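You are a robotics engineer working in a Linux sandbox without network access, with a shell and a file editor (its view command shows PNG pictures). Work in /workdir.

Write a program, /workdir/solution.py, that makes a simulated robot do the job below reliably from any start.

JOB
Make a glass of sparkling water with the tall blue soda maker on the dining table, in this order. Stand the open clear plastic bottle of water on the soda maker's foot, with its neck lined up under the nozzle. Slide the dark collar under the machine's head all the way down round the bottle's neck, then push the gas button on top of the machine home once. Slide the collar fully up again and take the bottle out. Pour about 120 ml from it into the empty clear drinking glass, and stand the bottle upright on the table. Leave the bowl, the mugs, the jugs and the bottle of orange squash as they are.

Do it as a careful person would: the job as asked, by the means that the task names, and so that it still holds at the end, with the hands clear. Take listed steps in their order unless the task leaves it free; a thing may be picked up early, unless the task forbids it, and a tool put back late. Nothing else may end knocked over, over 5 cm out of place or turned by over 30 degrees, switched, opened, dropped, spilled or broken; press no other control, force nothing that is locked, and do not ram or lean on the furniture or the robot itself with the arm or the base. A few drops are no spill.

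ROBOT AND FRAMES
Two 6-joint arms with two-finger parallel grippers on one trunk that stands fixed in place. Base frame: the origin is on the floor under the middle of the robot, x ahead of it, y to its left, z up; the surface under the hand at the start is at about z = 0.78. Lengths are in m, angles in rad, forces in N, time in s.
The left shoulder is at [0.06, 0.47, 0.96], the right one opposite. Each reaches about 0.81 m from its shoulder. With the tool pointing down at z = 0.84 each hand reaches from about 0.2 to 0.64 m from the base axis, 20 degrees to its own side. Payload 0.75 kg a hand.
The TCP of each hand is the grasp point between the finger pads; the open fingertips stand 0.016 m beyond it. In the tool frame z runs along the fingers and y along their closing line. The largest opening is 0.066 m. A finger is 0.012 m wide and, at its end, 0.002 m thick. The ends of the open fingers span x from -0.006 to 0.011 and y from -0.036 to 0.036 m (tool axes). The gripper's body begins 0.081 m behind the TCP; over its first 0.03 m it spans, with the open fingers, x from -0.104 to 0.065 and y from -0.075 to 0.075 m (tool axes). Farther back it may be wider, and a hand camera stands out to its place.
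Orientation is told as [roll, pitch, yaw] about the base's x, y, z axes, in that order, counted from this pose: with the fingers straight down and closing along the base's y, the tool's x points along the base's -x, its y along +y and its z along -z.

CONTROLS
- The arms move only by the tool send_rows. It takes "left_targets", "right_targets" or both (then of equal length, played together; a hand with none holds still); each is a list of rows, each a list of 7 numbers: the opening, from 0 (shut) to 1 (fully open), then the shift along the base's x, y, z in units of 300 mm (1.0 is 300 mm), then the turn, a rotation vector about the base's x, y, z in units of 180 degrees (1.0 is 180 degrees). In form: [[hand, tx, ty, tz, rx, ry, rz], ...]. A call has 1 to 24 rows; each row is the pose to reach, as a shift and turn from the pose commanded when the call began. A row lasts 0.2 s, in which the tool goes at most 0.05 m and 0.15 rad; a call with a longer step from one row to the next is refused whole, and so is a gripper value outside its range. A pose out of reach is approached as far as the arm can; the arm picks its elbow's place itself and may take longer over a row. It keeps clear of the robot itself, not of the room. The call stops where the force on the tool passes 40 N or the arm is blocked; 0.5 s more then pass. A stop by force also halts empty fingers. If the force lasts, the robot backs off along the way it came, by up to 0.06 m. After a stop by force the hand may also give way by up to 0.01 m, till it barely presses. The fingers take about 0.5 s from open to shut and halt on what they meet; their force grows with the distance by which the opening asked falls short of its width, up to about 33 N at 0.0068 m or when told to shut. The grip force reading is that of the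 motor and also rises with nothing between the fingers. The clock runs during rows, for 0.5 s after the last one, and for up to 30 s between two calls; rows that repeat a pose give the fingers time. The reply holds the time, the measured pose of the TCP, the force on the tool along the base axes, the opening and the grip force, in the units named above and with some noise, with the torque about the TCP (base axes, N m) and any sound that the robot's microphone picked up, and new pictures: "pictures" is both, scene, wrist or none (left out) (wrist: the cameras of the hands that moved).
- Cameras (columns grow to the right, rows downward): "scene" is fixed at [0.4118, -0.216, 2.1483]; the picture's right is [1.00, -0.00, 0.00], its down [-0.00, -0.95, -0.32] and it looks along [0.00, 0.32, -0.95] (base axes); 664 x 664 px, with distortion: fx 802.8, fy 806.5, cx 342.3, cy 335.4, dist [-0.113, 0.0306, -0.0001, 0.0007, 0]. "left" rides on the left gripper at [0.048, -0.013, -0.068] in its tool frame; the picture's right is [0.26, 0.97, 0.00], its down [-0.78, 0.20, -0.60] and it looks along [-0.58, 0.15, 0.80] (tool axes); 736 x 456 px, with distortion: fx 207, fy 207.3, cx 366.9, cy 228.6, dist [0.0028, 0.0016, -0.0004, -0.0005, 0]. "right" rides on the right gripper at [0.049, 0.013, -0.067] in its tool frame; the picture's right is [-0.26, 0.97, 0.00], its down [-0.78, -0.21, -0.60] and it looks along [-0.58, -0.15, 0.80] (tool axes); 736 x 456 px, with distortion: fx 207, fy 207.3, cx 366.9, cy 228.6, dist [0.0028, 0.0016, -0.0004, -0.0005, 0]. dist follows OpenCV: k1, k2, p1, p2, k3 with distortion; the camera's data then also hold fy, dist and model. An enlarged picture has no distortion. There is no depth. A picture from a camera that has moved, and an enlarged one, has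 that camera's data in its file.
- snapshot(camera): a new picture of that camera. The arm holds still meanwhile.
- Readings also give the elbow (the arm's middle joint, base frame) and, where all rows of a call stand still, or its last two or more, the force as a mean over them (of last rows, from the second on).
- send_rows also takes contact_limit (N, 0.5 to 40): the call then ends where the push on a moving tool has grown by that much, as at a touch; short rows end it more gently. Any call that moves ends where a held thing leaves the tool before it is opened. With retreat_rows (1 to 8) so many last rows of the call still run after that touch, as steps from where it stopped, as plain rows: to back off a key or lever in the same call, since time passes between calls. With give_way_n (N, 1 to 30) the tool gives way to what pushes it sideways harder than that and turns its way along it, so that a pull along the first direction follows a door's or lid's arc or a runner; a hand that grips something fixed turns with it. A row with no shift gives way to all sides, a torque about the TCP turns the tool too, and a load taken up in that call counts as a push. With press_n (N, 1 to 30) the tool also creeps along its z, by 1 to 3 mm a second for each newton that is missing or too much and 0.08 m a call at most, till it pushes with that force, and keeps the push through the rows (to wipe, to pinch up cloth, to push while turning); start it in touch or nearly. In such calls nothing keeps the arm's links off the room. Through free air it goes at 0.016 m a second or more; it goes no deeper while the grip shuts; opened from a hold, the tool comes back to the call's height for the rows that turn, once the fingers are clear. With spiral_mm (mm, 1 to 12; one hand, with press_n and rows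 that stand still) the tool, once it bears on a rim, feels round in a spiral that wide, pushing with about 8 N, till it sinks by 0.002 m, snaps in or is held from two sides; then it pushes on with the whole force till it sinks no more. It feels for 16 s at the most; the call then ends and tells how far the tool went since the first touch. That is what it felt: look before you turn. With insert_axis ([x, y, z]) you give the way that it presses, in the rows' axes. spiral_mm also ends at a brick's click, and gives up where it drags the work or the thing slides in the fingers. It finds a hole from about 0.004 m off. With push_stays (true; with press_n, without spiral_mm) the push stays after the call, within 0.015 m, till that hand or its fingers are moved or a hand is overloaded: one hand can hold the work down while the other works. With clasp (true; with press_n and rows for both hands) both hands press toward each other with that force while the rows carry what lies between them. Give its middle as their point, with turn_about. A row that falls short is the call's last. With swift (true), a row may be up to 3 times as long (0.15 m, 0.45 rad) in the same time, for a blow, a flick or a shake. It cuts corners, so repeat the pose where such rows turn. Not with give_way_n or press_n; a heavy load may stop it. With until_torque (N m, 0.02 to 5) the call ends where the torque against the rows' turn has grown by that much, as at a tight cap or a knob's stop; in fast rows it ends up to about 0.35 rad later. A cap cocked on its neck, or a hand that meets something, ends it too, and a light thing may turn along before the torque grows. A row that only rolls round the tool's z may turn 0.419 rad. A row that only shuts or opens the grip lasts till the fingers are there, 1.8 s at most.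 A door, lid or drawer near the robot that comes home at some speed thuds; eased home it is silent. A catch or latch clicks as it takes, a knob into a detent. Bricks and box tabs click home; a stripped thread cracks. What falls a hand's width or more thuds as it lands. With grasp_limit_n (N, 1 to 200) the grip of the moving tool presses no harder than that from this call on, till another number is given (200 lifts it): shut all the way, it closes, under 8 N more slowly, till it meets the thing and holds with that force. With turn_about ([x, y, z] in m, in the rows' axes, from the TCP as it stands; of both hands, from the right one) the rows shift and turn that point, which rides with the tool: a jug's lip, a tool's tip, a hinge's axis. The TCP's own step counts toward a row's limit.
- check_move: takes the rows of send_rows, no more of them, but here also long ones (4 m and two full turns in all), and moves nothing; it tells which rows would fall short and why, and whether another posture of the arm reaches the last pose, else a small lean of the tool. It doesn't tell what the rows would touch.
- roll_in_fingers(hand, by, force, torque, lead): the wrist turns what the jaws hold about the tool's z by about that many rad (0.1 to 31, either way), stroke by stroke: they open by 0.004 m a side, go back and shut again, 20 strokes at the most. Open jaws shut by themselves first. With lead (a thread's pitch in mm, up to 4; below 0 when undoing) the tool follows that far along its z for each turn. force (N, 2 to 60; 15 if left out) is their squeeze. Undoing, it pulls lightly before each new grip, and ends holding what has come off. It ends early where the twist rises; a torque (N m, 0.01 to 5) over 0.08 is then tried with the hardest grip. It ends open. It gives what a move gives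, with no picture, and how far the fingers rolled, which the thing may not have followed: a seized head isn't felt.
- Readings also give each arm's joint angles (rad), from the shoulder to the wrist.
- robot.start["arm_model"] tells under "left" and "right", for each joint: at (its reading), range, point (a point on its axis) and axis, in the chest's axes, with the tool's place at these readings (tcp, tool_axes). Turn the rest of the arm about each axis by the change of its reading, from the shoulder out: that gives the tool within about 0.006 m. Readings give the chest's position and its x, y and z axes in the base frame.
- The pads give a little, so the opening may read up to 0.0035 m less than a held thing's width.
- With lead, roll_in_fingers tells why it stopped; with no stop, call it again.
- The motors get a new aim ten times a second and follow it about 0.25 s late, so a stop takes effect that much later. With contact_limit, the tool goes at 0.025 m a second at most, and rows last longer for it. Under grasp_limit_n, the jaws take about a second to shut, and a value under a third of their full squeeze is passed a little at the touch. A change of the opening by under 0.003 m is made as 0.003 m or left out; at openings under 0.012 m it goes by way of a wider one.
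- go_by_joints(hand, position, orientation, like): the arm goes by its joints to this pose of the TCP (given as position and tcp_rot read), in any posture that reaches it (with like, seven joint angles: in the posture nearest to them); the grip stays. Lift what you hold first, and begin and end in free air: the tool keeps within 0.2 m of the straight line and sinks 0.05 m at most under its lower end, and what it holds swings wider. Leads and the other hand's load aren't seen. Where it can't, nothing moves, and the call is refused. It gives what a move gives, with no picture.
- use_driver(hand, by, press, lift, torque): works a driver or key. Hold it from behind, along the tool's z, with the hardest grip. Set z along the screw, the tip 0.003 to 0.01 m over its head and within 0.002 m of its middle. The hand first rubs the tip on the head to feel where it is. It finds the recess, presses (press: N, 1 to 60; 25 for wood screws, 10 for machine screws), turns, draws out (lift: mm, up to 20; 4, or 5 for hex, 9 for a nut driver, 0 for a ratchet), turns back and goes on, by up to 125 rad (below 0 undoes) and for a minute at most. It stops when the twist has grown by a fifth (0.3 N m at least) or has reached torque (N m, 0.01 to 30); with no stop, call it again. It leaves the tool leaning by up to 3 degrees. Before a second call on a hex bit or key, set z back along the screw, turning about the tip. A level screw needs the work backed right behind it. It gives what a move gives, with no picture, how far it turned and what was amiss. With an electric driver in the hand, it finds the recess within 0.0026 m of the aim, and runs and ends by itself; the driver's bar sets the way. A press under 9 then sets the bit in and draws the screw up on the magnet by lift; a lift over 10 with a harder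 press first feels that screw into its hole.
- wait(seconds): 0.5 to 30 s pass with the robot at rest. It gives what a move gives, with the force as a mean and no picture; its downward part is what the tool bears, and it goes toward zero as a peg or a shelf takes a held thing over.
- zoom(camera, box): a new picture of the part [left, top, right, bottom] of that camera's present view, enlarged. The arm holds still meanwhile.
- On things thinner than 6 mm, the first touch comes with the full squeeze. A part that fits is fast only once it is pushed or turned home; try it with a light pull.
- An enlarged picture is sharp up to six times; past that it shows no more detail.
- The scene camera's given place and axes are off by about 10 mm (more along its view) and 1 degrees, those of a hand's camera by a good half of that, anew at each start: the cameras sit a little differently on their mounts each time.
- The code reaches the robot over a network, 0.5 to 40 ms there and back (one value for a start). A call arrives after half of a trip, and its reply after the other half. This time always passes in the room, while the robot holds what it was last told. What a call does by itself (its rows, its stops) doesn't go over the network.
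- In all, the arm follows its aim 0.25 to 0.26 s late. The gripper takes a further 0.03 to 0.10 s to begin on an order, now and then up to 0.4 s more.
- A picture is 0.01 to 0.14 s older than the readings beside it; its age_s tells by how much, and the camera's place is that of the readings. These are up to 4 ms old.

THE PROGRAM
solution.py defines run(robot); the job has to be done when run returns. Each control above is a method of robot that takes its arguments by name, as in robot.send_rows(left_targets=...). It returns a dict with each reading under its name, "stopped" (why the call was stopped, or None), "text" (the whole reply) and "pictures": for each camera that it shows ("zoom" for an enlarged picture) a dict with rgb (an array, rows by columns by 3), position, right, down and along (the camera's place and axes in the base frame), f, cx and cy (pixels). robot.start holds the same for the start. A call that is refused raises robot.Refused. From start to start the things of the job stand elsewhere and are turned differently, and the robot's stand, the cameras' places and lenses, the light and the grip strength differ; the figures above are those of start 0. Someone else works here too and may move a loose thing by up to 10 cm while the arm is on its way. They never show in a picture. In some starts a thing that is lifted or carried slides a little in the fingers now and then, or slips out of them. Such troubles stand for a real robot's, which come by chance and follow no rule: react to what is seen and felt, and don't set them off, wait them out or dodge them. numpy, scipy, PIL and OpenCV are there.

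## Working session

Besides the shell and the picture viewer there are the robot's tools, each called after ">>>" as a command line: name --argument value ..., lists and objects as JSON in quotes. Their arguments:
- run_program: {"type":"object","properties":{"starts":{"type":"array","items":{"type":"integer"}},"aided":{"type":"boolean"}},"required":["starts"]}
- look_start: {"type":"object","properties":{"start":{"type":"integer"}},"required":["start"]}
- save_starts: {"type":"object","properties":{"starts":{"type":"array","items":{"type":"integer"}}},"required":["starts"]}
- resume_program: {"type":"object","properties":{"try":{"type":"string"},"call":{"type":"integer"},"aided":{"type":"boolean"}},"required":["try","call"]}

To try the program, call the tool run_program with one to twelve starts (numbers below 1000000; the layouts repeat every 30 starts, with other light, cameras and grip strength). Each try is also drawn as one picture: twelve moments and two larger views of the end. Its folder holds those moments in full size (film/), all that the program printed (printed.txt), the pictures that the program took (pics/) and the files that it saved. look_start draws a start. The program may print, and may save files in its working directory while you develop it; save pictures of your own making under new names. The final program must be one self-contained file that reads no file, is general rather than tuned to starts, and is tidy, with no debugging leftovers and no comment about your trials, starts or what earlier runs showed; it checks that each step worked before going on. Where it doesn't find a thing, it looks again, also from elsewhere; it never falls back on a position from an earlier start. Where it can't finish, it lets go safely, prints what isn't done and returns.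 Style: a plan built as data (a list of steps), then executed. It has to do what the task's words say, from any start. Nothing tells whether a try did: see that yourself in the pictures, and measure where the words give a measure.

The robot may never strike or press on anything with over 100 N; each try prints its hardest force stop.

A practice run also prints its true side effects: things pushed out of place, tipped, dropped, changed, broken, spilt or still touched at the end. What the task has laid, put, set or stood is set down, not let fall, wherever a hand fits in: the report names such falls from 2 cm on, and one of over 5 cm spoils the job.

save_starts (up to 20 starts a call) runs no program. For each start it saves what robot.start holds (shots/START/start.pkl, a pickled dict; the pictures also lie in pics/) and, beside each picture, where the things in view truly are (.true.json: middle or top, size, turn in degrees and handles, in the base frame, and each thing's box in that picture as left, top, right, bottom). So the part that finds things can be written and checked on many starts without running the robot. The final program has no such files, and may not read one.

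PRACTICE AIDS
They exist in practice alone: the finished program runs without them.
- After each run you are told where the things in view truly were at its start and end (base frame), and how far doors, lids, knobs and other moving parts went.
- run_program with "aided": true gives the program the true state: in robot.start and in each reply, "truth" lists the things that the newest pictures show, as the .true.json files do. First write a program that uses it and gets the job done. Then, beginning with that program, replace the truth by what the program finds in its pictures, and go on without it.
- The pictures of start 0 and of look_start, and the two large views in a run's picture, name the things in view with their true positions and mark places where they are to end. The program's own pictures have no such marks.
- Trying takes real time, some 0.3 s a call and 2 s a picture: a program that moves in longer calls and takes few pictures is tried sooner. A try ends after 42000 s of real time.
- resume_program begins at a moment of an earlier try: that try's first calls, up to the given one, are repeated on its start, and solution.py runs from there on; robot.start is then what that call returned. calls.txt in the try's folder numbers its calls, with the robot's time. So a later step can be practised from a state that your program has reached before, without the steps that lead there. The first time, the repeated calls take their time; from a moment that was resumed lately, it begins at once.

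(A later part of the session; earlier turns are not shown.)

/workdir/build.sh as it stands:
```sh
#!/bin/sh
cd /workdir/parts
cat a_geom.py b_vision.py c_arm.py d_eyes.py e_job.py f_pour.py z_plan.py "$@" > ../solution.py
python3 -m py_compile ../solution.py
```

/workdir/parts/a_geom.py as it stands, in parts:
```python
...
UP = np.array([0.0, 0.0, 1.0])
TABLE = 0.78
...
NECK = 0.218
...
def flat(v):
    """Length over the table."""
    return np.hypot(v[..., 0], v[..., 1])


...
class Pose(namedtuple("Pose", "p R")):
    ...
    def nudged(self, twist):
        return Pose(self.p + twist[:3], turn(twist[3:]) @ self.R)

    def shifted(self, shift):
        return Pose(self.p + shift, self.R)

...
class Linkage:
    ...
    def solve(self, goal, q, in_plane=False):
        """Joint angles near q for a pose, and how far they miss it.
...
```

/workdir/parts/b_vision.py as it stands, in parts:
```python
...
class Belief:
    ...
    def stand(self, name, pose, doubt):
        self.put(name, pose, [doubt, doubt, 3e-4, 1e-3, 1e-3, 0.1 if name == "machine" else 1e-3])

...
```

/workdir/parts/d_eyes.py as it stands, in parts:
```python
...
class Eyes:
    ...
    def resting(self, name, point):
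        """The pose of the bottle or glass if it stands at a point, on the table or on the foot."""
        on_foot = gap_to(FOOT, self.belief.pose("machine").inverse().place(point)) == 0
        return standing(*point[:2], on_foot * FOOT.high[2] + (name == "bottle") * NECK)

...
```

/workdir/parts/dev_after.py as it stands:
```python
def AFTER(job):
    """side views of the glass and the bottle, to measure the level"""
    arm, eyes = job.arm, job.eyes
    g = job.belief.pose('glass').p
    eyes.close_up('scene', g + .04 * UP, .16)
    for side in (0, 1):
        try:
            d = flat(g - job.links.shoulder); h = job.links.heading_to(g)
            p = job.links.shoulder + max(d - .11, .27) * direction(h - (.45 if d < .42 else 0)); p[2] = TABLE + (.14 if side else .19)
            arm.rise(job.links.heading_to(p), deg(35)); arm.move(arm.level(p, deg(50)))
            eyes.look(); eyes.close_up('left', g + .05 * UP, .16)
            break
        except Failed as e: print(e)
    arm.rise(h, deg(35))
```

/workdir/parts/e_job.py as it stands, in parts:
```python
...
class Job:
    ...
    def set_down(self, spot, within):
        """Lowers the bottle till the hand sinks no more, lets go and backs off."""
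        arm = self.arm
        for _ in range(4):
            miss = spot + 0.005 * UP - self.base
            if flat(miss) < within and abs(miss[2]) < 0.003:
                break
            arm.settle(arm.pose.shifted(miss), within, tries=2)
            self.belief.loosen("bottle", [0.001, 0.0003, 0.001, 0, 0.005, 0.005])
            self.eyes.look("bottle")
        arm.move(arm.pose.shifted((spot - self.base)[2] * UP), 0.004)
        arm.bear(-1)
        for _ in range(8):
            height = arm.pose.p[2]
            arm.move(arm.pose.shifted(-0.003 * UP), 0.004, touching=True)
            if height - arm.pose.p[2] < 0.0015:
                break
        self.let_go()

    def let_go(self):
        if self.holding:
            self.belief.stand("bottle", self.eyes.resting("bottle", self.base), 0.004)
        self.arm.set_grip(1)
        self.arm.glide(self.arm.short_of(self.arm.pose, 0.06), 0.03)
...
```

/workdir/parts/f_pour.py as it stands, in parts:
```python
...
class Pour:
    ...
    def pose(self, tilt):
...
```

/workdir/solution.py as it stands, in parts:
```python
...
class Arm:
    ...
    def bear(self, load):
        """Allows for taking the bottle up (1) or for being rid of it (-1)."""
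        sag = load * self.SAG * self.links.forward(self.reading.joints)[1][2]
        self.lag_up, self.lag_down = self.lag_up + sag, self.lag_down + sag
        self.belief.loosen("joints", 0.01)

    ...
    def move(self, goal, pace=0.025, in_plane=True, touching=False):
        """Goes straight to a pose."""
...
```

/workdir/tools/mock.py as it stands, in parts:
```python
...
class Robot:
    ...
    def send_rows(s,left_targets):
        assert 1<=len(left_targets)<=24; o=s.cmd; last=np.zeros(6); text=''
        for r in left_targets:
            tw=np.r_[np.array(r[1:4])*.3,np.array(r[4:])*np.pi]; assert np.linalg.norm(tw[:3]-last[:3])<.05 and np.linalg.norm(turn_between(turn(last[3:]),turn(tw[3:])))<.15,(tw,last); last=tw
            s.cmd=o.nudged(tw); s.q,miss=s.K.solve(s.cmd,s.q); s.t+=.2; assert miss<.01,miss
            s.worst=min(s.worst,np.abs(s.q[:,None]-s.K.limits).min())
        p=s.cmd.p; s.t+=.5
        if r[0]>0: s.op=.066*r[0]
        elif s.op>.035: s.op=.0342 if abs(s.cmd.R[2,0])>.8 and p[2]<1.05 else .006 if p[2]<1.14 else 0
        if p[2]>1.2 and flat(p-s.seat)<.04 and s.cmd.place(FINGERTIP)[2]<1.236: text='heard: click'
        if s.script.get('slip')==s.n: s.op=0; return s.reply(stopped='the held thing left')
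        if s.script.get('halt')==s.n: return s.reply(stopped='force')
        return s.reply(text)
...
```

```bash
cd /workdir; python3 - <<'E'
s=open('tools/mock.py').read()
s=s.replace("s.cmd=o.nudged(tw); s.q,miss=s.K.solve(s.cmd,s.q);","s.cmd=o.nudged(tw); c=s.cmd; fl=TABLE+NECK+.015*(flat(c.p-s.seat)<.06); c=c.shifted(UP*max(0,fl-c.p[2])) if s.op==.0342 and c.R[2,0]<-.99 else c; s.q,miss=s.K.solve(c,s.q);")
open('tools/mock.py','w').write(s)
E
python3 tools/mock.py 0 | sed -n 1,70p | cut -c1-200;  python3 tools/mock.py 0,7,17 | grep -v "^[0-9]\|^   [0-9t]" | head -80 | cut -c1-200
```

```text
   3 locate ('bottle',) -> 1.0 [0.9, 0.9, 0.9] base [-228.0, -213.0, 0.0]
   5 locate ('glass',) -> 1.0 [0.9]
6 t4 swing<rise<survey [-230.8, 116.4, 345.9] F[0, 0, 0] op 0.066
   7 look () -> 0.9 [0.9]
Done: find the soda maker, the bottle and the glass.
   8 locate ('bottle',) -> 1.0 [0.9] base [-228.0, -213.0, 0.0]
9 t5 swing<rise<go<pick_up<seat_bottle [-227.5, 114.9, 340.0] F[0, 0, 0] op 0.066
10 t7 swing<rise<go<pick_up<seat_bottle [-349.8, -18.3, 340.0] F[0, 0, 0] op 0.066
11 t8 move<go<pick_up<seat_bottle [-310.7, -79.3, 223.4] F[0, 0, 0] op 0.066
12 t9 move<settle<pick_up<seat_bottle [-313.4, -76.6, 216.9] F[0, 0, 0] op 0.066
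   13 locate ('bottle',) -> 1.0 [0.9] base [-228.0, -213.0, 0.0]
   14 look ('bottle',) -> 0.9 [0.9, 0.9] base [-228.0, -213.0, 0.0]
15 t11 move<settle<pick_up<seat_bottle [-265.2, -153.7, 213.0] F[0, 0, 0] op 0.066
16 t12 move<settle<pick_up<seat_bottle [-265.1, -153.6, 219.2] F[0, 0, 0] op 0.066
   17 locate ('bottle',) -> 1.0 [0.9] base [-228.0, -213.0, 0.0]
   18 look ('bottle',) -> 0.9 [0.9, 0.9] base [-228.0, -213.0, 0.0]
19 t13 move<glide<pick_up<seat_bottle [-252.8, -173.4, 218.6] F[0, 0, 0] op 0.066
20 t14 move<glide<pick_up<seat_bottle [-240.4, -193.2, 218.3] F[0, 0, 0] op 0.066
21 t16 move<glide<pick_up<seat_bottle [-228.0, -213.0, 217.8] F[0, 0, 0] op 0.066
   22 look ('bottle',) -> 0.9 [0.9, 0.9] base [-228.0, -213.0, 0.0]
23 t17 set_grip<pick_up<seat_bottle [-228.0, -213.0, 217.8] F[0, 0, 0] op 0.0342
24 t19 move<pick_up<seat_bottle [-227.8, -213.4, 250.3] F[0, 0, 0] op 0.0342
   25 look ('bottle',) -> 0.9 [0.9, 0.9] base [-225.9, -216.4, 32.5] held [-0.2, 0.0, 0.0] [-0.0, -0.0] lean [-0.5, 0.8]
26 t19 move<settle<pick_up<seat_bottle [-228.0, -213.0, 241.9] F[0, 0, 0] op 0.0342
   27 locate ('glass',) -> 1.0 [0.9] held [-0.2, 0.0, 0.0] [-0.0, -0.0] lean [0.0, -0.0]
28 t21 move<carry<seat_bottle [-182.0, -145.3, 242.7] F[0, 0, 0] op 0.0342
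   29 look ('bottle',) -> 0.9 [0.9, 0.9] base [-181.4, -145.9, 24.9] held [-0.2, 0.0, 0.0] [-0.0, -0.0] lean [-0.1, 0.2]
30 t23 move<carry<seat_bottle [-138.6, -79.9, 241.9] F[0, 0, 0] op 0.0342
   31 look ('bottle',) -> 0.9 [0.9, 0.9] base [-138.5, -79.9, 24.1] held [-0.2, 0.0, 0.0] [-0.0, -0.0] lean [-0.0, -0.0]
32 t24 move<glide<shift<seat_bottle [-138.5, -79.9, 239.4] F[0, 0, 0] op 0.0342
   33 look ('bottle',) -> 0.9 [0.9, 0.9] base [-138.5, -79.9, 21.5] held [-0.2, 0.0, 0.0] [-0.0, -0.0] lean [0.0, -0.0]
34 t25 move<glide<shift<seat_bottle [-123.2, -71.0, 239.2] F[0, 0, 0] op 0.0342
35 t26 move<glide<shift<seat_bottle [-107.8, -62.2, 239.3] F[0, 0, 0] op 0.0342
36 t27 move<glide<shift<seat_bottle [-92.4, -53.3, 239.3] F[0, 0, 0] op 0.0342
   37 look ('bottle',) -> 0.9 [0.9, 0.9] base [-92.4, -53.3, 21.5] held [-0.2, 0.0, 0.0] [-0.0, -0.0] lean [0.0, 0.0]
38 t29 move<glide<shift<seat_bottle [-77.0, -44.4, 239.3] F[0, 0, 0] op 0.0342
39 t30 move<glide<shift<seat_bottle [-61.6, -35.5, 239.3] F[0, 0, 0] op 0.0342
40 t31 move<glide<shift<seat_bottle [-46.2, -26.7, 239.3] F[0, 0, 0] op 0.0342
   41 look ('bottle',) -> 0.9 [0.9, 0.9] base [-46.2, -26.7, 21.4] held [-0.2, 0.0, 0.0] [-0.0, -0.0] lean [0.0, 0.0]
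42 t32 move<glide<shift<seat_bottle [-30.8, -17.8, 239.2] F[0, 0, 0] op 0.0342
43 t33 move<glide<shift<seat_bottle [-15.4, -8.9, 239.3] F[0, 0, 0] op 0.0342
44 t34 move<glide<shift<seat_bottle [-0.0, -0.0, 239.3] F[0, 0, 0] op 0.0342
   45 look ('bottle',) -> 0.9 [0.9, 0.9] base [-0.0, -0.0, 21.4] held [-0.2, 0.0, 0.0] [-0.0, -0.0] lean [0.0, 0.0]
46 t35 move<set_down<seat_bottle [-0.1, 0.0, 233.2] F[0, 0, 0] op 0.0342
47 t37 move<set_down<seat_bottle [-0.6, 0.3, 233.2] F[0, 0, 0] op 0.0342
48 t38 set_grip<let_go<set_down<seat_bottle [-0.6, 1.3, 233.2] F[0, 0, 0] op 0.0342
49 t39 set_grip<let_go<set_down<seat_bottle [-0.6, 1.3, 233.2] F[0, 0, 0] op 0.066
50 t40 move<glide<let_go<set_down<seat_bottle [-27.9, 15.0, 229.1] F[0, 0, 0] op 0.066
51 t41 move<glide<let_go<set_down<seat_bottle [-54.3, 28.2, 233.1] F[0, 0, 0] op 0.066
   52 look ('bottle',) -> 0.9 [0.9, 0.9] base [-4.0, 2.0, 15.0]
53 t43 move<let_go<set_down<seat_bottle [-143.8, 73.1, 233.5] F[0, 0, 0] op 0.066
Trying to stand the bottle under the nozzle: the bottle's neck is not under the nozzle.
54 t45 move<recover [-254.3, 128.5, 233.1] F[0, 0, 0] op 0.066
55 t46 swing<rise<recover [-226.5, 113.7, 339.3] F[0, 0, 0] op 0.066
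56 t48 move<go<pick_up<seat_bottle [-146.5, 75.5, 227.9] F[0, 0, 0] op 0.066
57 t49 move<settle<pick_up<seat_bottle [-146.7, 74.7, 234.2] F[0, 0, 0] op 0.066
   58 look ('bottle',) -> 0.9 [0.9, 0.9] base [-4.0, 2.0, 15.0]
59 t51 move<settle<pick_up<seat_bottle [-66.4, 33.7, 232.3] F[0, 0, 0] op 0.066
   60 look ('bottle',) -> 0.9 [0.9, 0.9] base [-4.0, 2.0, 15.0]
61 t52 move<glide<pick_up<seat_bottle [-45.6, 23.1, 232.3] F[0, 0, 0] op 0.066
62 t54 move<glide<pick_up<seat_bottle [-24.8, 12.5, 232.5] F[0, 0, 0] op 0.066
63 t55 move<glide<pick_up<seat_bottle [-4.0, 2.0, 232.8] F[0, 0, 0] op 0.066
   64 look ('bottle',) -> 0.9 [0.9, 0.9] base [-4.0, 2.0, 15.0]
65 t56 set_grip<pick_up<seat_bottle [-4.0, 2.0, 232.8] F[0, 0, 0] op 0.0342
66 t57 move<pick_up<seat_bottle [-3.6, 1.8, 246.8] F[0, 0, 0] op 0.0342
   67 look ('bottle',) -> 0.9 [0.9, 0.9] base [-0.6, 0.3, 29.1] held [-0.2, 0.0, -0.0] [-0.0, -0.0] lean [-0.8, 0.4]
68 t58 move<settle<pick_up<seat_bottle [-4.0, 2.0, 238.8] F[0, 0, 0] op 0.0342
69 t59 move<glide<shift<seat_bottle [-4.0, 2.0, 239.3] F[0, 0, 0] op 0.0342
   70 look ('bottle',) -> 0.9 [0.9, 0.9] base [-4.0, 2.0, 21.5] held [-0.2, 0.0, -0.0] [-0.0, -0.0] lean [-0.0, 0.0]
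71 t60 move<glide<shift<seat_bottle [-0.0, 0.0, 239.3] F[0, 0, 0] op 0.0342
Done: find the soda maker, the bottle and the glass.
Trying to stand the bottle under the nozzle: the bottle's neck is not under the nozzle.
Trying to stand the bottle under the nozzle: the bottle's neck is not under the nozzle.
Trying to stand the bottle under the nozzle: the bottle's neck is not under the nozzle.
Trying to stand the bottle under the nozzle: the bottle's neck is not under the nozzle.
Trying to stand the bottle under the nozzle: the bottle's neck is not under the nozzle.
Trying to stand the bottle under the nozzle: the bottle's neck is not under the nozzle.
Not done: stand the bottle under the nozzle; slide the collar down; push the gas button; slide the collar up; take the bottle out; pour 120 ml into the glass; stand the bottle on the table.
== start 0 t 183 calls 205 limit margin 0.19
Done: find the soda maker, the bottle and the glass.
Trying to stand the bottle under the nozzle: the bottle's neck is not under the nozzle.
Trying to stand the bottle under the nozzle: the bottle's neck is not under the nozzle.
Trying to stand the bottle under the nozzle: the bottle's neck is not under the nozzle.
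Trying to stand the bottle under the nozzle: the bottle's neck is not under the nozzle.
Trying to stand the bottle under the nozzle: the bottle's neck is not under the nozzle.
Trying to stand the bottle under the nozzle: the bottle's neck is not under the nozzle.
Not done: stand the bottle under the nozzle; slide the collar down; push the gas button; slide the collar up; take the bottle out; pour 120 ml into the glass; stand the bottle on the table.
== start 7 t 184 calls 208 limit margin 0.19
Done: find the soda maker, the bottle and the glass.
Trying to stand the bottle under the nozzle: the bottle's neck is not under the nozzle.
Trying to stand the bottle under the nozzle: the bottle's neck is not under the nozzle.
Trying to stand the bottle under the nozzle: the bottle's neck is not under the nozzle.
Trying to stand the bottle under the nozzle: the bottle's neck is not under the nozzle.
Trying to stand the bottle under the nozzle: the bottle's neck is not under the nozzle.
Trying to stand the bottle under the nozzle: the bottle's neck is not under the nozzle.
Not done: stand the bottle under the nozzle; slide the collar down; push the gas button; slide the collar up; take the bottle out; pour 120 ml into the glass; stand the bottle on the table.
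== start 17 t 180 calls 207 limit margin 0.19
```

```bash
cd /workdir; python3 - <<'E'
s=open('parts/e_job.py').read()
s=s.replace('''        arm.bear(-1)
        for _ in range(8):
            height = arm.pose.p[2]
            arm.move(arm.pose.shifted(-0.003 * UP), 0.004, touching=True)
            if height - arm.pose.p[2] < 0.0015:
                break
        self.let_go()

    def let_go(self):
        if self.holding:
            self.belief.stand("bottle", self.eyes.resting("bottle", self.base), 0.004)
''','''        arm.bear(-1)
        for _ in range(8):
            base, height = self.base, arm.pose.p[2]
            arm.move(arm.pose.shifted(-0.003 * UP), 0.004, touching=True)
            if height - arm.pose.p[2] < 0.0015:
                break
        self.let_go(base)

    def let_go(self, base):
        self.belief.stand("bottle", self.eyes.resting("bottle", base), 0.004)
''').replace('''            self.let_go()
''','''            self.let_go(self.base)
''')
open('parts/e_job.py','w').write(s)
E
./build.sh dev_log.py dev_after.py; python3 tools/mock.py 0,7,17 | grep -v "^[0-9]\|^   [0-9t]" | head -80 | cut -c1-200
```

```text
Done: find the soda maker, the bottle and the glass.
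Done: stand the bottle under the nozzle.
Done: slide the collar down.
Done: push the gas button.
Done: slide the collar up.
Done: take the bottle out.
   final level 0.0463 0.9 105
Done: pour 120 ml into the glass.
Done: stand the bottle on the table.
== start 0 t 238 calls 262 limit margin 0.36
Done: find the soda maker, the bottle and the glass.
Done: stand the bottle under the nozzle.
Done: slide the collar down.
Done: push the gas button.
Done: slide the collar up.
Done: take the bottle out.
   final level 0.0464 0.9 105
Done: pour 120 ml into the glass.
Done: stand the bottle on the table.
== start 7 t 240 calls 260 limit margin 0.23
Done: find the soda maker, the bottle and the glass.
Done: stand the bottle under the nozzle.
Done: slide the collar down.
Done: push the gas button.
Done: slide the collar up.
Done: take the bottle out.
   final level 0.0463 0.9 105
Done: pour 120 ml into the glass.
Done: stand the bottle on the table.
== start 17 t 227 calls 255 limit margin 0.35
```

>>> run_program --starts '[0,7,17]' --aided true

```text
start 0: the program ran to its end; ended at 528 s after 476 calls; force stops 0; side effects: spilled 65 ml or g; something was spilt; picture: runs/017_start0/film.png
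truly, at the start (base frame, m): soda bottle middle [0.362, -0.013, 0.894], turned 2.0 degrees; soda maker's seat top [0.59, 0.2, 0.795], turned -90.0 degrees; soda maker collar middle [0.585, 0.2, 1.15], slid to 0.0006 (shut 0.0, open 0.095); soda maker gas button middle [0.61, 0.2, 1.236], slid to -0.0 (shut 0.0, open 0.004); juice glass middle [0.521, 0.448, 0.828], turned 114.0 degrees; dining table top [0.44, -0.08, 0.78], turned 90.0 degrees
truly, at the end (base frame, m): soda bottle middle [0.433, -0.078, 0.894], turned 16.0 degrees; soda maker's seat top [0.588, 0.201, 0.795], turned -91.0 degrees; soda maker collar middle [0.583, 0.201, 1.151], slid to 0.0 (shut 0.0, open 0.095); soda maker gas button middle [0.608, 0.201, 1.236], slid to -0.0 (shut 0.0, open 0.004); juice glass middle [0.521, 0.448, 0.828], turned 114.0 degrees; dining table top [0.44, -0.08, 0.78], turned 90.0 degrees; soda maker middle [0.623, 0.2, 1.006], turned -91.0 degrees; breakfast bowl middle [0.67, 0.43, 0.81], turned 90.0 degrees
truly, parts that move: soda maker collar slides from 0 (shut) to 95 (open) mm: 0.6 at the start, -0 to 95 on the way, 0 at the end; soda maker gas button slides from 0 (shut) to 4 (open) mm: -0 at the start, -0 to 4 on the way, -0 at the end; salad spinner lid turns from 0 (shut) to 105 (open) degrees: -0 at the start, -0 to -0 on the way, -0 at the end; salad spinner crank turns from 0 (shut) to 360 (open) degrees: -0 at the start, -0 to -0 on the way, -0 at the end; salad spinner basket turns from 0 (shut) to 360 (open) degrees: -0 at the start, -0 to -0 on the way, -0 at the end
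0.75 [1.0, 0.75] base [-151.8, -281.8, 0.1] bottle true [-155.0, -279.0, 114.0] tilt 0 err [3.3, -2.6, 0.1]; glass true [-67.0, 247.0, 48.0] tilt 0 err [9.2, -1.0, -1.0]; collar 0.0/0.0027
468 t518 move<let_go<set_down<stand_bottle [-270.1, -177.1, 217.4] F[6, -13, -6] op 0.066
469 t520 swing<rise<stand_bottle [-337.7, -14.3, 341.8] F[5, -11, 1] op 0.066
   470 locate ('bottle',) -> 1.0 [0.8, 0.8, 0.77] base [-155.8, -280.3, 0.2] bottle true [-155.0, -279.0, 114.0] tilt 0 err [-0.7, -1.2, 0.2]; glass true [-67.0, 247.0, 48.0] tilt 0 err [9.1, -1.3, -1.0]; collar 0.0/0.0027
Done: stand the bottle on the table.
472 t523 swing<rise<AFTER [-190.2, 251.4, 370.7] F[-8, -1, -10] op 0.066
473 t526 move<AFTER [-165.5, 254.3, 193.0] F[2, 1, 7] op 0.066
   474 look () -> 0.82 [0.82] bottle true [-155.0, -279.0, 114.0] tilt 0 err [-1.0, -1.1, 0.2]; glass true [-67.0, 247.0, 48.0] tilt 0 err [8.5, -1.1, -1.0]; collar 0.0/0.0027
476 t528 swing<rise<AFTER [-190.3, 248.8, 368.0] F[3, 1, -9] op 0.066

start 7: the program ran to its end; ended at 346 s after 261 calls; force stops 6, the hardest at 40 N; side effects: none; picture: runs/017_start7/film.png
truly, at the start (base frame, m): soda bottle middle [0.39, -0.097, 0.894], turned 98.0 degrees; soda maker's seat top [0.59, 0.2, 0.795], turned -90.0 degrees; soda maker collar middle [0.585, 0.2, 1.15], slid to 0.0006 (shut 0.0, open 0.095); soda maker gas button middle [0.61, 0.2, 1.236], slid to -0.0 (shut 0.0, open 0.004); juice glass middle [0.336, 0.462, 0.828], turned 36.0 degrees; dining table top [0.44, -0.08, 0.78], turned 90.0 degrees
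truly, at the end (base frame, m): soda bottle middle [0.584, 0.183, 0.91], turned 138.0 degrees; soda maker's seat top [0.584, 0.182, 0.795], turned -83.0 degrees; soda maker collar middle [0.579, 0.181, 1.077], slid to 0.0737 (shut 0.0, open 0.095); soda maker gas button middle [0.604, 0.184, 1.236], slid to -0.0 (shut 0.0, open 0.004); juice glass middle [0.336, 0.462, 0.828], turned 36.0 degrees; dining table top [0.44, -0.08, 0.78], turned 90.0 degrees; soda maker middle [0.618, 0.186, 1.006], turned -83.0 degrees; breakfast bowl middle [0.67, 0.43, 0.81], turned 90.0 degrees
truly, parts that move: soda maker collar slides from 0 (shut) to 95 (open) mm: 0.6 at the start, 0.6 to 95 on the way, 73.7 at the end; soda maker gas button slides from 0 (shut) to 4 (open) mm: -0 at the start, -0 to 2.9 on the way, -0 at the end; salad spinner lid turns from 0 (shut) to 105 (open) degrees: -0 at the start, -0 to -0 on the way, -0 at the end; salad spinner crank turns from 0 (shut) to 360 (open) degrees: -0 at the start, -0 to -0 on the way, -0 at the end; salad spinner basket turns from 0 (shut) to 360 (open) degrees: -0 at the start, -0 to -0 on the way, -0 at the end
 0.0659 !! None ['stops so far: 6, the hardest at 40 N']
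Not done: slide the collar up; take the bottle out; pour 120 ml into the glass; stand the bottle on the table.
256 t338 swing<rise<AFTER [-218.5, 114.7, 357.0] F[-8, 4, -7] op 0.0659 !! None ["left hand out of reach, approached as far as the arm can: row 3 (row 3: the arm can't take that pose from this posture; short by 0.007 m and 0.087 rad)", 'stops so far: 6, the hardest at 40 N']
a place is out of reach
257 t340 swing<rise<AFTER [-217.5, 135.3, 370.1] F[-9, 3, -10] op 0.0659 !! None ['stops so far: 6, the hardest at 40 N']
258 t343 move<AFTER [-280.3, 173.5, 143.9] F[-1, -1, 9] op 0.0659 !! None ['stops so far: 6, the hardest at 40 N']
   259 look () -> 0.73 [0.73] bottle true [0.0, 1.0, 130.0] tilt 0 err [1.4, 3.8, -0.7]; glass true [-248.0, 280.0, 48.0] tilt 0 err [16.5, 12.9, -0.4]; collar 0.0737/0.0735
261 t346 swing<rise<AFTER [-157.0, 284.1, 359.8] F[4, 0, -3] op 0.0659 !! None ['stops so far: 6, the hardest at 40 N']

start 17: the program ran to its end; ended at 406 s after 343 calls; force stops 1, the hardest at 108 N; side effects: soda maker tipped; soda bottle tipped; spilled 348 ml or g; soda maker was pushed out of place; something was spilt; picture: runs/017_start17/film.png
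truly, at the start (base frame, m): soda bottle middle [0.375, 0.045, 0.894], turned 84.0 degrees; soda maker's seat top [0.59, 0.3, 0.795], turned -90.0 degrees; soda maker collar middle [0.585, 0.3, 1.15], slid to 0.0006 (shut 0.0, open 0.095); soda maker gas button middle [0.61, 0.3, 1.236], slid to -0.0 (shut 0.0, open 0.004); juice glass middle [0.431, 0.339, 0.828], turned 31.0 degrees; dining table top [0.44, 0.02, 0.78], turned 90.0 degrees; soda maker middle [0.625, 0.3, 1.006], turned -90.0 degrees
truly, at the end (base frame, m): soda bottle middle [0.425, 0.191, 0.82], turned -24.0 degrees; soda maker collar middle [0.797, 0.586, 0.934], slid to 0.0007 (shut 0.0, open 0.095); juice glass middle [0.423, 0.34, 0.828], turned 27.0 degrees; dining table top [0.44, 0.02, 0.78], turned 90.0 degrees
truly, parts that move: soda maker collar slides from 0 (shut) to 95 (open) mm: 0.6 at the start, 0 to 95 on the way, 0.7 at the end; soda maker gas button slides from 0 (shut) to 4 (open) mm: -0 at the start, -0 to 4 on the way, -0 at the end
 t393 set_grip<recover [104.8, 18.9, 233.3] F[-15, 6, 4] op 0.0657 !! None ['stops so far: 1, the hardest at 108 N']
336 t396 move<recover [-50.4, 55.4, 224.4] F[14, -3, -10] op 0.0657 !! None ['stops so far: 1, the hardest at 108 N']
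337 t398 swing<rise<recover [-201.7, 93.3, 349.1] F[15, -4, -1] op 0.0657 !! None ['stops so far: 1, the hardest at 108 N']
Not done: take the bottle out; pour 120 ml into the glass; stand the bottle on the table.
339 t400 swing<rise<AFTER [-294.9, -72.6, 385.0] F[-6, 9, -10] op 0.0657 !! None ['stops so far: 1, the hardest at 108 N']
340 t403 move<AFTER [-343.3, -26.4, 191.6] F[1, -2, 8] op 0.0657 !! None ['stops so far: 1, the hardest at 108 N']
   341 look () -> 0.43 [0.43] bottle true [-392.0, -41.0, -99.0] tilt 89 err [495.7, 59.0, 227.9]; glass true [-394.0, 108.0, -91.0] tilt 0 err [229.9, -71.6, 138.4]; collar 0.0007/-0.0024
343 t406 swing<rise<AFTER [-208.7, 51.5, 358.1] F[-10, 5, -10] op 0.0657 !! None ['stops so far: 1, the hardest at 108 N']
```

```bash
cd /workdir/runs; grep -v '^$' 017_start7/printed.txt | sed 's/; glass true[^;]*//; s/ bottle true/ B/' | cut -c1-210 | sed -n '60,215p'
```

```text
63 t61 move<settle<set_down<seat_bottle [-0.5, 1.4, 234.3] F[16, -6, -11] op 0.0351
64 t62 move<settle<set_down<seat_bottle [-1.4, -0.7, 233.9] F[0, 1, -16] op 0.0351
   65 look ('bottle',) -> 0.71 [0.88, 0.71] base [-1.8, -0.8, 18.1] held [-2.5, -0.4, -0.9] [-0.1, -1.2] lean [-0.1, 0.1] B [-3.0, 0.0, 130.0] tilt 0 err [1.0, -0.5, 2.1]; collar 0.0007/-0.0000
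66 t63 move<settle<set_down<seat_bottle [0.6, 0.1, 236.0] F[1, 0, -14] op 0.0348
   67 look ('bottle',) -> 0.66 [0.88, 0.66] base [-0.5, -1.8, 20.4] held [-2.4, -0.5, -1.1] [0.0, -1.2] lean [-0.0, 0.4] B [-1.0, 0.0, 133.0] tilt 1 err [0.5, -0.8, 1.4]; collar 0.0007/-0.0000
68 t64 move<settle<set_down<seat_bottle [0.8, 1.9, 235.7] F[15, -8, -11] op 0.0348
   69 look ('bottle',) -> 0.62 [0.87, 0.62] base [0.2, -1.2, 19.5] held [-2.1, -0.5, -0.7] [0.2, -1.3] lean [-0.1, 0.7] B [-1.0, 2.0, 132.0] tilt 1 err [1.1, -1.7, 1.5]; collar 0.0007/-0.0000
70 t67 move<set_down<seat_bottle [0.5, 3.5, 233.6] F[4, -1, 2] op 0.0348
71 t68 move<set_down<seat_bottle [0.2, 3.6, 233.6] F[0, 0, 8] op 0.0348
72 t69 set_grip<let_go<set_down<seat_bottle [0.2, 3.6, 233.6] F[1, -1, 4] op 0.0348
73 t70 set_grip<let_go<set_down<seat_bottle [0.1, 3.6, 233.5] F[0, 1, 4] op 0.0659
74 t72 move<glide<let_go<set_down<seat_bottle [-25.3, 16.0, 231.0] F[13, -7, -6] op 0.0659
75 t73 move<glide<let_go<set_down<seat_bottle [-53.9, 29.7, 236.0] F[13, -8, -6] op 0.0659
   76 look ('bottle',) -> 0.65 [0.64, 0.65] base [2.2, -0.7, 15.3] B [0.0, 1.0, 130.0] tilt 0 err [2.3, -1.5, -0.7]; collar 0.0007/-0.0000
77 t75 move<let_go<set_down<seat_bottle [-143.6, 75.1, 236.7] F[10, -8, -7] op 0.0659
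Done: stand the bottle under the nozzle.
78 t80 move<go<slide_collar [-150.0, 49.0, 342.1] F[2, -1, -11] op 0.0659
79 t80 move<go<slide_collar [-150.5, 48.9, 345.4] F[1, -2, -11] op 0.0659
80 t82 set_grip<slide_collar [-150.0, 48.4, 346.5] F[5, -2, -8] op 0.0359
   81 look ('collar',) -> 0.88 [0.82, 0.88] B [0.0, 1.0, 130.0] tilt 0 err [2.2, -1.2, -0.7]; collar 0.0007/-0.0000
82 t84 move<settle<slide_collar [-96.8, 21.8, 341.1] F[-11, 5, 0] op 0.0359
83 t85 move<settle<slide_collar [-96.7, 20.0, 341.3] F[-10, 5, -5] op 0.0359
   84 look ('collar',) -> 0.77 [0.83, 0.77] B [0.0, 1.0, 130.0] tilt 0 err [2.2, -1.2, -0.7]; collar 0.0007/-0.0001
85 t86 move<glide<slide_collar [-86.5, 13.0, 343.5] F[-11, 7, -4] op 0.0359
86 t87 move<glide<slide_collar [-72.6, 7.2, 340.2] F[-12, 6, -3] op 0.0359
87 t88 move<glide<slide_collar [-62.6, -1.2, 341.7] F[-12, 6, -2] op 0.0359
88 t90 set_grip<slide_collar [-62.2, -1.2, 340.8] F[-13, 8, 0] op 0.0065
89 t92 move<slide_collar [-62.7, -1.0, 338.0] F[9, -6, 16] op 0.0065
90 t93 move<slide_collar [-62.8, -0.9, 320.3] F[8, -7, 13] op 0.0065
91 t94 move<slide_collar [-63.2, -0.8, 302.3] F[9, -10, 17] op 0.0065
92 t96 move<slide_collar [-63.4, -0.9, 284.6] F[13, -11, 17] op 0.0065
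93 t97 move<slide_collar [-63.2, -1.5, 267.3] F[1, -6, 17] op 0.0065
   94 look () -> 0.65 [0.65] B [0.0, 1.0, 130.0] tilt 0 err [2.2, -1.3, -0.7]; collar 0.0744/-0.0001
95 t99 move<slide_collar [-62.7, -1.3, 245.3] F[7, -9, 19] op 0.0065
96 t100 set_grip<slide_collar [-62.8, -1.6, 245.5] F[3, 0, 2] op 0.0065
97 t102 set_grip<slide_collar [-63.1, -1.4, 244.3] F[2, 0, 2] op 0.0365
98 t103 move<slide_collar [-106.7, 23.4, 241.6] F[12, -8, -5] op 0.0365
   99 look ('collar',) -> 0.62 [0.65, 0.62] B [0.0, 1.0, 130.0] tilt 0 err [2.4, -1.4, -0.7]; collar 0.095/0.0939
100 t105 move<slide_collar [-157.3, 55.7, 250.0] F[11, -8, -4] op 0.0365
Done: slide the collar down.
101 t110 move<go<push_button [-168.0, 83.6, 397.1] F[2, 0, -9] op 0.0365
102 t110 move<go<push_button [-169.1, 84.4, 400.6] F[2, -2, -9] op 0.0365
103 t112 set_grip<push_button [-169.0, 84.4, 401.3] F[3, -3, -5] op 0.0
104 t114 swing<push_button [-113.5, 65.5, 510.2] F[-9, 5, -12] op 0.0
   105 look () -> 0.8 [0.8] B [0.0, 1.0, 130.0] tilt 0 err [2.3, -1.4, -0.7]; collar 0.095/0.0937
106 t116 move<push_button [10.3, 1.6, 502.2] F[-22, 9, -19] op 0.0
   107 look () -> 1.0 [1.0] B [0.0, 1.0, 130.0] tilt 0 err [2.2, -1.4, -0.7]; collar 0.095/0.0937
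108 t117 move<settle<push_button [16.6, 0.4, 476.0] F[23, -12, 16] op 0.0
109 t118 move<settle<push_button [10.8, 4.3, 482.7] F[0, -1, -9] op 0.0
110 t119 move<settle<push_button [9.3, 5.7, 487.7] F[15, -9, 9] op 0.0
111 t120 move<settle<push_button [10.4, 5.3, 486.4] F[23, -13, 17] op 0.0
112 t121 move<push_button [9.9, 5.1, 483.8] F[22, -9, 15] op 0.0
113 t122 move<push_button [9.6, 4.3, 481.3] F[22, -11, 15] op 0.0
114 t123 move<push_button [10.1, 3.6, 476.9] F[23, -12, 16] op 0.0
115 t124 move<push_button [9.5, 4.0, 475.7] F[22, -12, 16] op 0.0
116 t125 move<push_button [9.5, 5.3, 474.5] F[18, -10, 12] op 0.0
117 t127 move<push_button [11.2, 7.2, 473.0] F[-9, 4, -5] op 0.0 !! None ['heard: click']
118 t129 move<push_button [9.0, 5.1, 473.5] F[20, -11, 14] op 0.0
119 t131 wait<push_button [8.6, 4.9, 473.6] F[12, -5, 6] op 0.0
120 t132 move<push_button [8.9, 2.8, 511.9] F[-21, 10, -19] op 0.0
121 t134 move<push_button [-118.6, 67.4, 520.3] F[12, -5, 11] op 0.0
122 t137 swing<rise<push_button [-228.3, 118.9, 342.2] F[10, -6, 4] op 0.0
Done: push the gas button.
123 t141 move<go<slide_collar [-151.8, 50.2, 257.8] F[-8, 8, 5] op 0.0
124 t142 move<go<slide_collar [-149.8, 48.1, 255.5] F[-8, 6, 4] op 0.0
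125 t144 set_grip<slide_collar [-148.8, 47.7, 255.7] F[-6, 6, 6] op 0.0359
   126 look ('collar',) -> 0.78 [0.72, 0.78] B [0.0, 1.0, 130.0] tilt 0 err [2.3, -1.4, -0.7]; collar 0.095/0.0938
127 t146 move<settle<slide_collar [-96.7, 20.8, 241.1] F[-10, 7, 1] op 0.0359
128 t147 move<settle<slide_collar [-96.6, 19.6, 246.2] F[1, 2, -4] op 0.0359
129 t148 move<settle<slide_collar [-95.5, 19.9, 244.4] F[-2, 2, -10] op 0.0359
130 t149 move<settle<slide_collar [-96.6, 21.1, 245.0] F[12, -6, -5] op 0.0359
131 t150 move<settle<slide_collar [-97.1, 18.7, 248.9] F[0, 0, -11] op 0.0359
   132 look ('collar',) -> 0.77 [0.62, 0.77] B [0.0, 1.0, 130.0] tilt 0 err [2.1, -1.3, -0.7]; collar 0.095/0.0939
133 t151 move<glide<slide_collar [-85.0, 13.2, 249.1] F[-12, 4, 1] op 0.0359
134 t152 move<glide<slide_collar [-72.4, 8.3, 246.8] F[-10, 8, 1] op 0.0359
135 t153 move<glide<slide_collar [-61.8, 0.6, 247.7] F[-10, 8, 1] op 0.0359
136 t155 set_grip<slide_collar [-61.2, -0.3, 247.2] F[-11, 9, 0] op 0.0065
137 t156 move<slide_collar [-61.4, -0.3, 247.9] F[0, 0, -20] op 0.0065
138 t158 move<slide_collar [-60.7, -0.4, 251.0] F[3, -1, -28] op 0.0065
139 t159 move<slide_collar [-60.1, -0.5, 254.6] F[13, -4, -34] op 0.0065
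140 t160 move<slide_collar [-59.3, -0.3, 255.1] F[-2, 1, 2] op 0.0065 !! stopped in row 4 (left hand): the force on the tool passed its limit at 40 N (the readings are from after the stop); the commanded pose i
Trying to slide the collar up: stopped in row 4 (left hand): the force on the tool passed its limit at 40 N (the readings are from after the stop); the commanded pose is now the measured one.
141 t161 set_grip<recover [-59.7, -1.2, 254.9] F[-4, 3, 1] op 0.0065 !! None ['stops so far: 1, the hardest at 40 N']
142 t163 set_grip<recover [-60.4, -2.7, 257.5] F[-2, 2, 0] op 0.0659 !! None ['stops so far: 1, the hardest at 40 N']
143 t165 move<recover [-197.0, 77.5, 269.7] F[11, -6, -6] op 0.0659 !! None ['stops so far: 1, the hardest at 40 N']
144 t168 swing<rise<recover [-232.2, 101.2, 347.7] F[5, -2, -10] op 0.0659 !! None ['stops so far: 1, the hardest at 40 N']
145 t173 move<go<slide_collar [-167.7, 44.7, 266.7] F[-9, 7, 4] op 0.0659 !! None ['stops so far: 1, the hardest at 40 N']
146 t174 move<go<slide_collar [-161.2, 39.2, 259.3] F[-8, 8, 4] op 0.0659 !! None ['stops so far: 1, the hardest at 40 N']
147 t176 set_grip<slide_collar [-160.9, 39.0, 259.6] F[-6, 4, 3] op 0.0359 !! None ['stops so far: 1, the hardest at 40 N']
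   148 look ('collar',) -> 0.63 [0.58, 0.63] B [0.0, 2.0, 130.0] tilt 0 err [2.1, -2.2, -0.7]; collar 0.0882/0.0867
149 t178 move<settle<slide_collar [-97.8, 20.0, 254.2] F[-11, 6, 0] op 0.0359 !! None ['stops so far: 1, the hardest at 40 N']
150 t180 move<settle<slide_collar [-94.8, 21.3, 252.6] F[-6, 5, -4] op 0.0359 !! None ['stops so far: 1, the hardest at 40 N']
151 t181 move<settle<slide_collar [-97.3, 19.5, 250.8] F[9, -4, -2] op 0.0359 !! None ['stops so far: 1, the hardest at 40 N']
152 t182 move<settle<slide_collar [-97.0, 19.2, 251.9] F[-2, 0, -6] op 0.0359 !! None ['stops so far: 1, the hardest at 40 N']
153 t182 move<settle<slide_collar [-96.2, 19.8, 253.5] F[-2, 0, -7] op 0.0359 !! None ['stops so far: 1, the hardest at 40 N']
   154 look ('collar',) -> 0.71 [0.62, 0.71] B [0.0, 2.0, 130.0] tilt 0 err [2.1, -2.1, -0.7]; collar 0.0882/0.0869
155 t184 move<glide<slide_collar [-84.8, 12.9, 254.5] F[-11, 5, 1] op 0.0359 !! None ['stops so far: 1, the hardest at 40 N']
156 t185 move<glide<slide_collar [-73.6, 7.1, 252.4] F[-11, 6, 1] op 0.0359 !! None ['stops so far: 1, the hardest at 40 N']
157 t186 move<glide<slide_collar [-61.8, -0.1, 252.8] F[-10, 6, 4] op 0.0359 !! None ['stops so far: 1, the hardest at 40 N']
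158 t187 move<settle<slide_collar [-60.1, 1.1, 252.6] F[-3, 4, 0] op 0.0359 !! None ['stops so far: 1, the hardest at 40 N']
159 t188 move<settle<slide_collar [-61.6, -0.2, 252.6] F[9, -5, 0] op 0.0359 !! None ['stops so far: 1, the hardest at 40 N']
160 t189 move<settle<slide_collar [-61.9, -0.7, 252.7] F[9, -4, -2] op 0.0359 !! None ['stops so far: 1, the hardest at 40 N']
161 t190 move<settle<slide_collar [-62.0, -0.4, 250.1] F[5, -4, -6] op 0.0359 !! None ['stops so far: 1, the hardest at 40 N']
162 t190 move<settle<slide_collar [-62.1, -0.1, 251.4] F[9, -6, -5] op 0.0359 !! None ['stops so far: 1, the hardest at 40 N']
163 t192 set_grip<slide_collar [-61.5, 0.8, 252.5] F[13, -8, 0] op 0.0065 !! None ['stops so far: 1, the hardest at 40 N']
164 t193 move<slide_collar [-60.5, 0.7, 253.5] F[-2, 1, -16] op 0.0065 !! None ['stops so far: 1, the hardest at 40 N']
165 t195 move<slide_collar [-59.8, 0.5, 257.4] F[4, -2, -29] op 0.0065 !! None ['stops so far: 1, the hardest at 40 N']
166 t196 move<slide_collar [-59.0, 0.1, 259.1] F[-6, 3, -1] op 0.0065 !! stopped in row 4 (left hand): the force on the tool passed its limit at 40 N (the readings are from after the stop); the commanded pose i
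Trying to slide the collar up: stopped in row 4 (left hand): the force on the tool passed its limit at 40 N (the readings are from after the stop); the commanded pose is now the measured one.
167 t198 set_grip<recover [-63.2, -5.4, 257.2] F[-3, 5, -3] op 0.007 !! None ['stops so far: 2, the hardest at 40 N']
168 t199 set_grip<recover [-68.3, -13.7, 257.2] F[-3, 0, 2] op 0.0659 !! None ['stops so far: 2, the hardest at 40 N']
169 t202 move<recover [-196.6, 80.1, 256.9] F[12, -6, -5] op 0.0659 !! None ['stops so far: 2, the hardest at 40 N']
170 t205 swing<rise<recover [-230.2, 101.6, 340.4] F[5, -1, -10] op 0.0659 !! None ['stops so far: 2, the hardest at 40 N']
171 t210 move<go<slide_collar [-164.9, 46.8, 271.1] F[-9, 6, 4] op 0.0659 !! None ['stops so far: 2, the hardest at 40 N']
172 t211 move<go<slide_collar [-159.4, 41.4, 264.3] F[-10, 5, 4] op 0.0659 !! None ['stops so far: 2, the hardest at 40 N']
173 t212 set_grip<slide_collar [-158.9, 41.3, 265.1] F[-7, 2, 1] op 0.0359 !! None ['stops so far: 2, the hardest at 40 N']
   174 look ('collar',) -> 0.65 [0.68, 0.65] B [0.0, 1.0, 130.0] tilt 0 err [2.5, -0.2, -0.7]; collar 0.0843/0.0842
175 t215 move<settle<slide_collar [-94.7, 24.1, 254.9] F[-12, 6, 2] op 0.0359 !! None ['stops so far: 2, the hardest at 40 N']
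176 t217 move<settle<slide_collar [-94.5, 21.6, 252.7] F[-4, 1, -7] op 0.0359 !! None ['stops so far: 2, the hardest at 40 N']
177 t218 move<settle<slide_collar [-94.8, 22.5, 253.5] F[12, -7, -4] op 0.0359 !! None ['stops so far: 2, the hardest at 40 N']
178 t218 move<settle<slide_collar [-95.5, 20.8, 255.1] F[3, 0, -8] op 0.0359 !! None ['stops so far: 2, the hardest at 40 N']
179 t220 move<settle<slide_collar [-96.7, 20.2, 259.1] F[4, -2, -11] op 0.0359 !! None ['stops so far: 2, the hardest at 40 N']
   180 look ('collar',) -> 0.72 [0.6, 0.72] B [0.0, 1.0, 130.0] tilt 0 err [1.9, 0.2, -0.7]; collar 0.0843/0.0840
181 t221 move<glide<slide_collar [-85.6, 13.9, 257.5] F[-11, 6, 1] op 0.0359 !! None ['stops so far: 2, the hardest at 40 N']
182 t222 move<glide<slide_collar [-72.0, 7.3, 256.8] F[-11, 6, 0] op 0.0359 !! None ['stops so far: 2, the hardest at 40 N']
183 t223 move<glide<slide_collar [-62.0, 0.3, 257.0] F[-11, 8, 1] op 0.0359 !! None ['stops so far: 2, the hardest at 40 N']
184 t224 set_grip<slide_collar [-61.3, -0.2, 255.9] F[-14, 11, 0] op 0.0065 !! None ['stops so far: 2, the hardest at 40 N']
185 t226 move<slide_collar [-60.8, -1.1, 257.2] F[-3, 4, -18] op 0.0065 !! None ['stops so far: 2, the hardest at 40 N']
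186 t227 move<slide_collar [-60.7, -1.1, 257.9] F[6, -3, -27] op 0.0065 !! None ['stops so far: 2, the hardest at 40 N']
187 t229 move<slide_collar [-60.7, -1.1, 258.1] F[-4, 4, -2] op 0.0065 !! stopped in row 4 (left hand): the force on the tool passed its limit at 40 N (the readings are from after the stop); the commanded pose 
Trying to slide the collar up: stopped in row 4 (left hand): the force on the tool passed its limit at 40 N (the readings are from after the stop); the commanded pose is now the measured one.
188 t230 set_grip<recover [-62.5, -3.1, 256.8] F[4, 2, 0] op 0.007 !! None ['stops so far: 3, the hardest at 40 N']
189 t232 set_grip<recover [-69.1, -13.2, 256.9] F[-2, 3, 0] op 0.0656 !! None ['stops so far: 3, the hardest at 40 N']
190 t234 move<recover [-197.7, 85.3, 259.2] F[11, -7, -8] op 0.0656 !! None ['stops so far: 3, the hardest at 40 N']
191 t238 swing<rise<recover [-230.8, 107.5, 341.5] F[2, -1, -11] op 0.0656 !! None ['stops so far: 3, the hardest at 40 N']
192 t243 move<go<slide_collar [-167.0, 44.5, 271.0] F[-10, 6, 4] op 0.0656 !! None ['stops so far: 3, the hardest at 40 N']
193 t244 move<go<slide_collar [-160.4, 39.8, 262.9] F[-10, 5, 4] op 0.0656 !! None ['stops so far: 3, the hardest at 40 N']
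194 t245 set_grip<slide_collar [-159.6, 39.0, 262.9] F[-6, 2, -2] op 0.0367 !! None ['stops so far: 3, the hardest at 40 N']
   195 look ('collar',) -> 0.62 [0.69, 0.62] B [0.0, 1.0, 130.0] tilt 0 err [2.1, 0.8, -0.7]; collar 0.0828/0.0820
196 t248 move<settle<slide_collar [-97.5, 22.6, 258.5] F[-10, 7, 1] op 0.0367 !! None ['stops so far: 3, the hardest at 40 N']
197 t250 move<settle<slide_collar [-94.6, 21.1, 258.8] F[-7, 4, -3] op 0.0367 !! None ['stops so far: 3, the hardest at 40 N']
   198 look ('collar',) -> 0.74 [0.62, 0.74] B [0.0, 1.0, 130.0] tilt 0 err [1.9, 1.0, -0.7]; collar 0.0828/0.0818
199 t251 move<glide<slide_collar [-85.0, 11.8, 259.5] F[-12, 6, 1] op 0.0367 !! None ['stops so far: 3, the hardest at 40 N']
200 t252 move<glide<slide_collar [-72.3, 5.3, 259.2] F[-11, 8, 2] op 0.0367 !! None ['stops so far: 3, the hardest at 40 N']
201 t253 move<glide<slide_collar [-62.4, -0.6, 258.5] F[-11, 7, 1] op 0.0367 !! None ['stops so far: 3, the hardest at 40 N']
202 t255 set_grip<slide_collar [-61.9, -0.9, 258.2] F[-13, 6, 3] op 0.0065 !! None ['stops so far: 3, the hardest at 40 N']
203 t256 move<slide_collar [-60.4, -0.6, 259.3] F[-10, 2, -13] op 0.0065 !! None ['stops so far: 3, the hardest at 40 N']
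204 t257 move<slide_collar [-60.2, -0.5, 259.6] F[1, -4, -22] op 0.0065 !! None ['stops so far: 3, the hardest at 40 N']
205 t258 move<slide_collar [-60.2, -0.3, 260.7] F[7, -4, -28] op 0.0065 !! None ['stops so far: 3, the hardest at 40 N']
206 t260 move<slide_collar [-59.1, -0.6, 263.0] F[-2, 1, 0] op 0.0065 !! stopped in row 4 (left hand): the force on the tool passed its limit at 40 N (the readings are from after the stop); the commanded pose i
Trying to slide the collar up: stopped in row 4 (left hand): the force on the tool passed its limit at 40 N (the readings are from after the stop); the commanded pose is now the measured one.
207 t261 set_grip<recover [-63.0, -4.4, 260.4] F[1, 5, 4] op 0.007 !! None ['stops so far: 4, the hardest at 40 N']
208 t263 set_grip<recover [-71.6, -16.5, 259.8] F[-3, 0, 2] op 0.0659 !! None ['stops so far: 4, the hardest at 40 N']
209 t265 move<recover [-192.8, 84.2, 259.3] F[10, -8, -7] op 0.0659 !! None ['stops so far: 4, the hardest at 40 N']
210 t269 swing<rise<recover [-232.3, 112.6, 332.8] F[4, -2, -11] op 0.0659 !! None ['stops so far: 4, the hardest at 40 N']
211 t274 move<go<slide_collar [-165.7, 48.7, 271.5] F[-10, 6, 4] op 0.0659 !! None ['stops so far: 4, the hardest at 40 N']
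```

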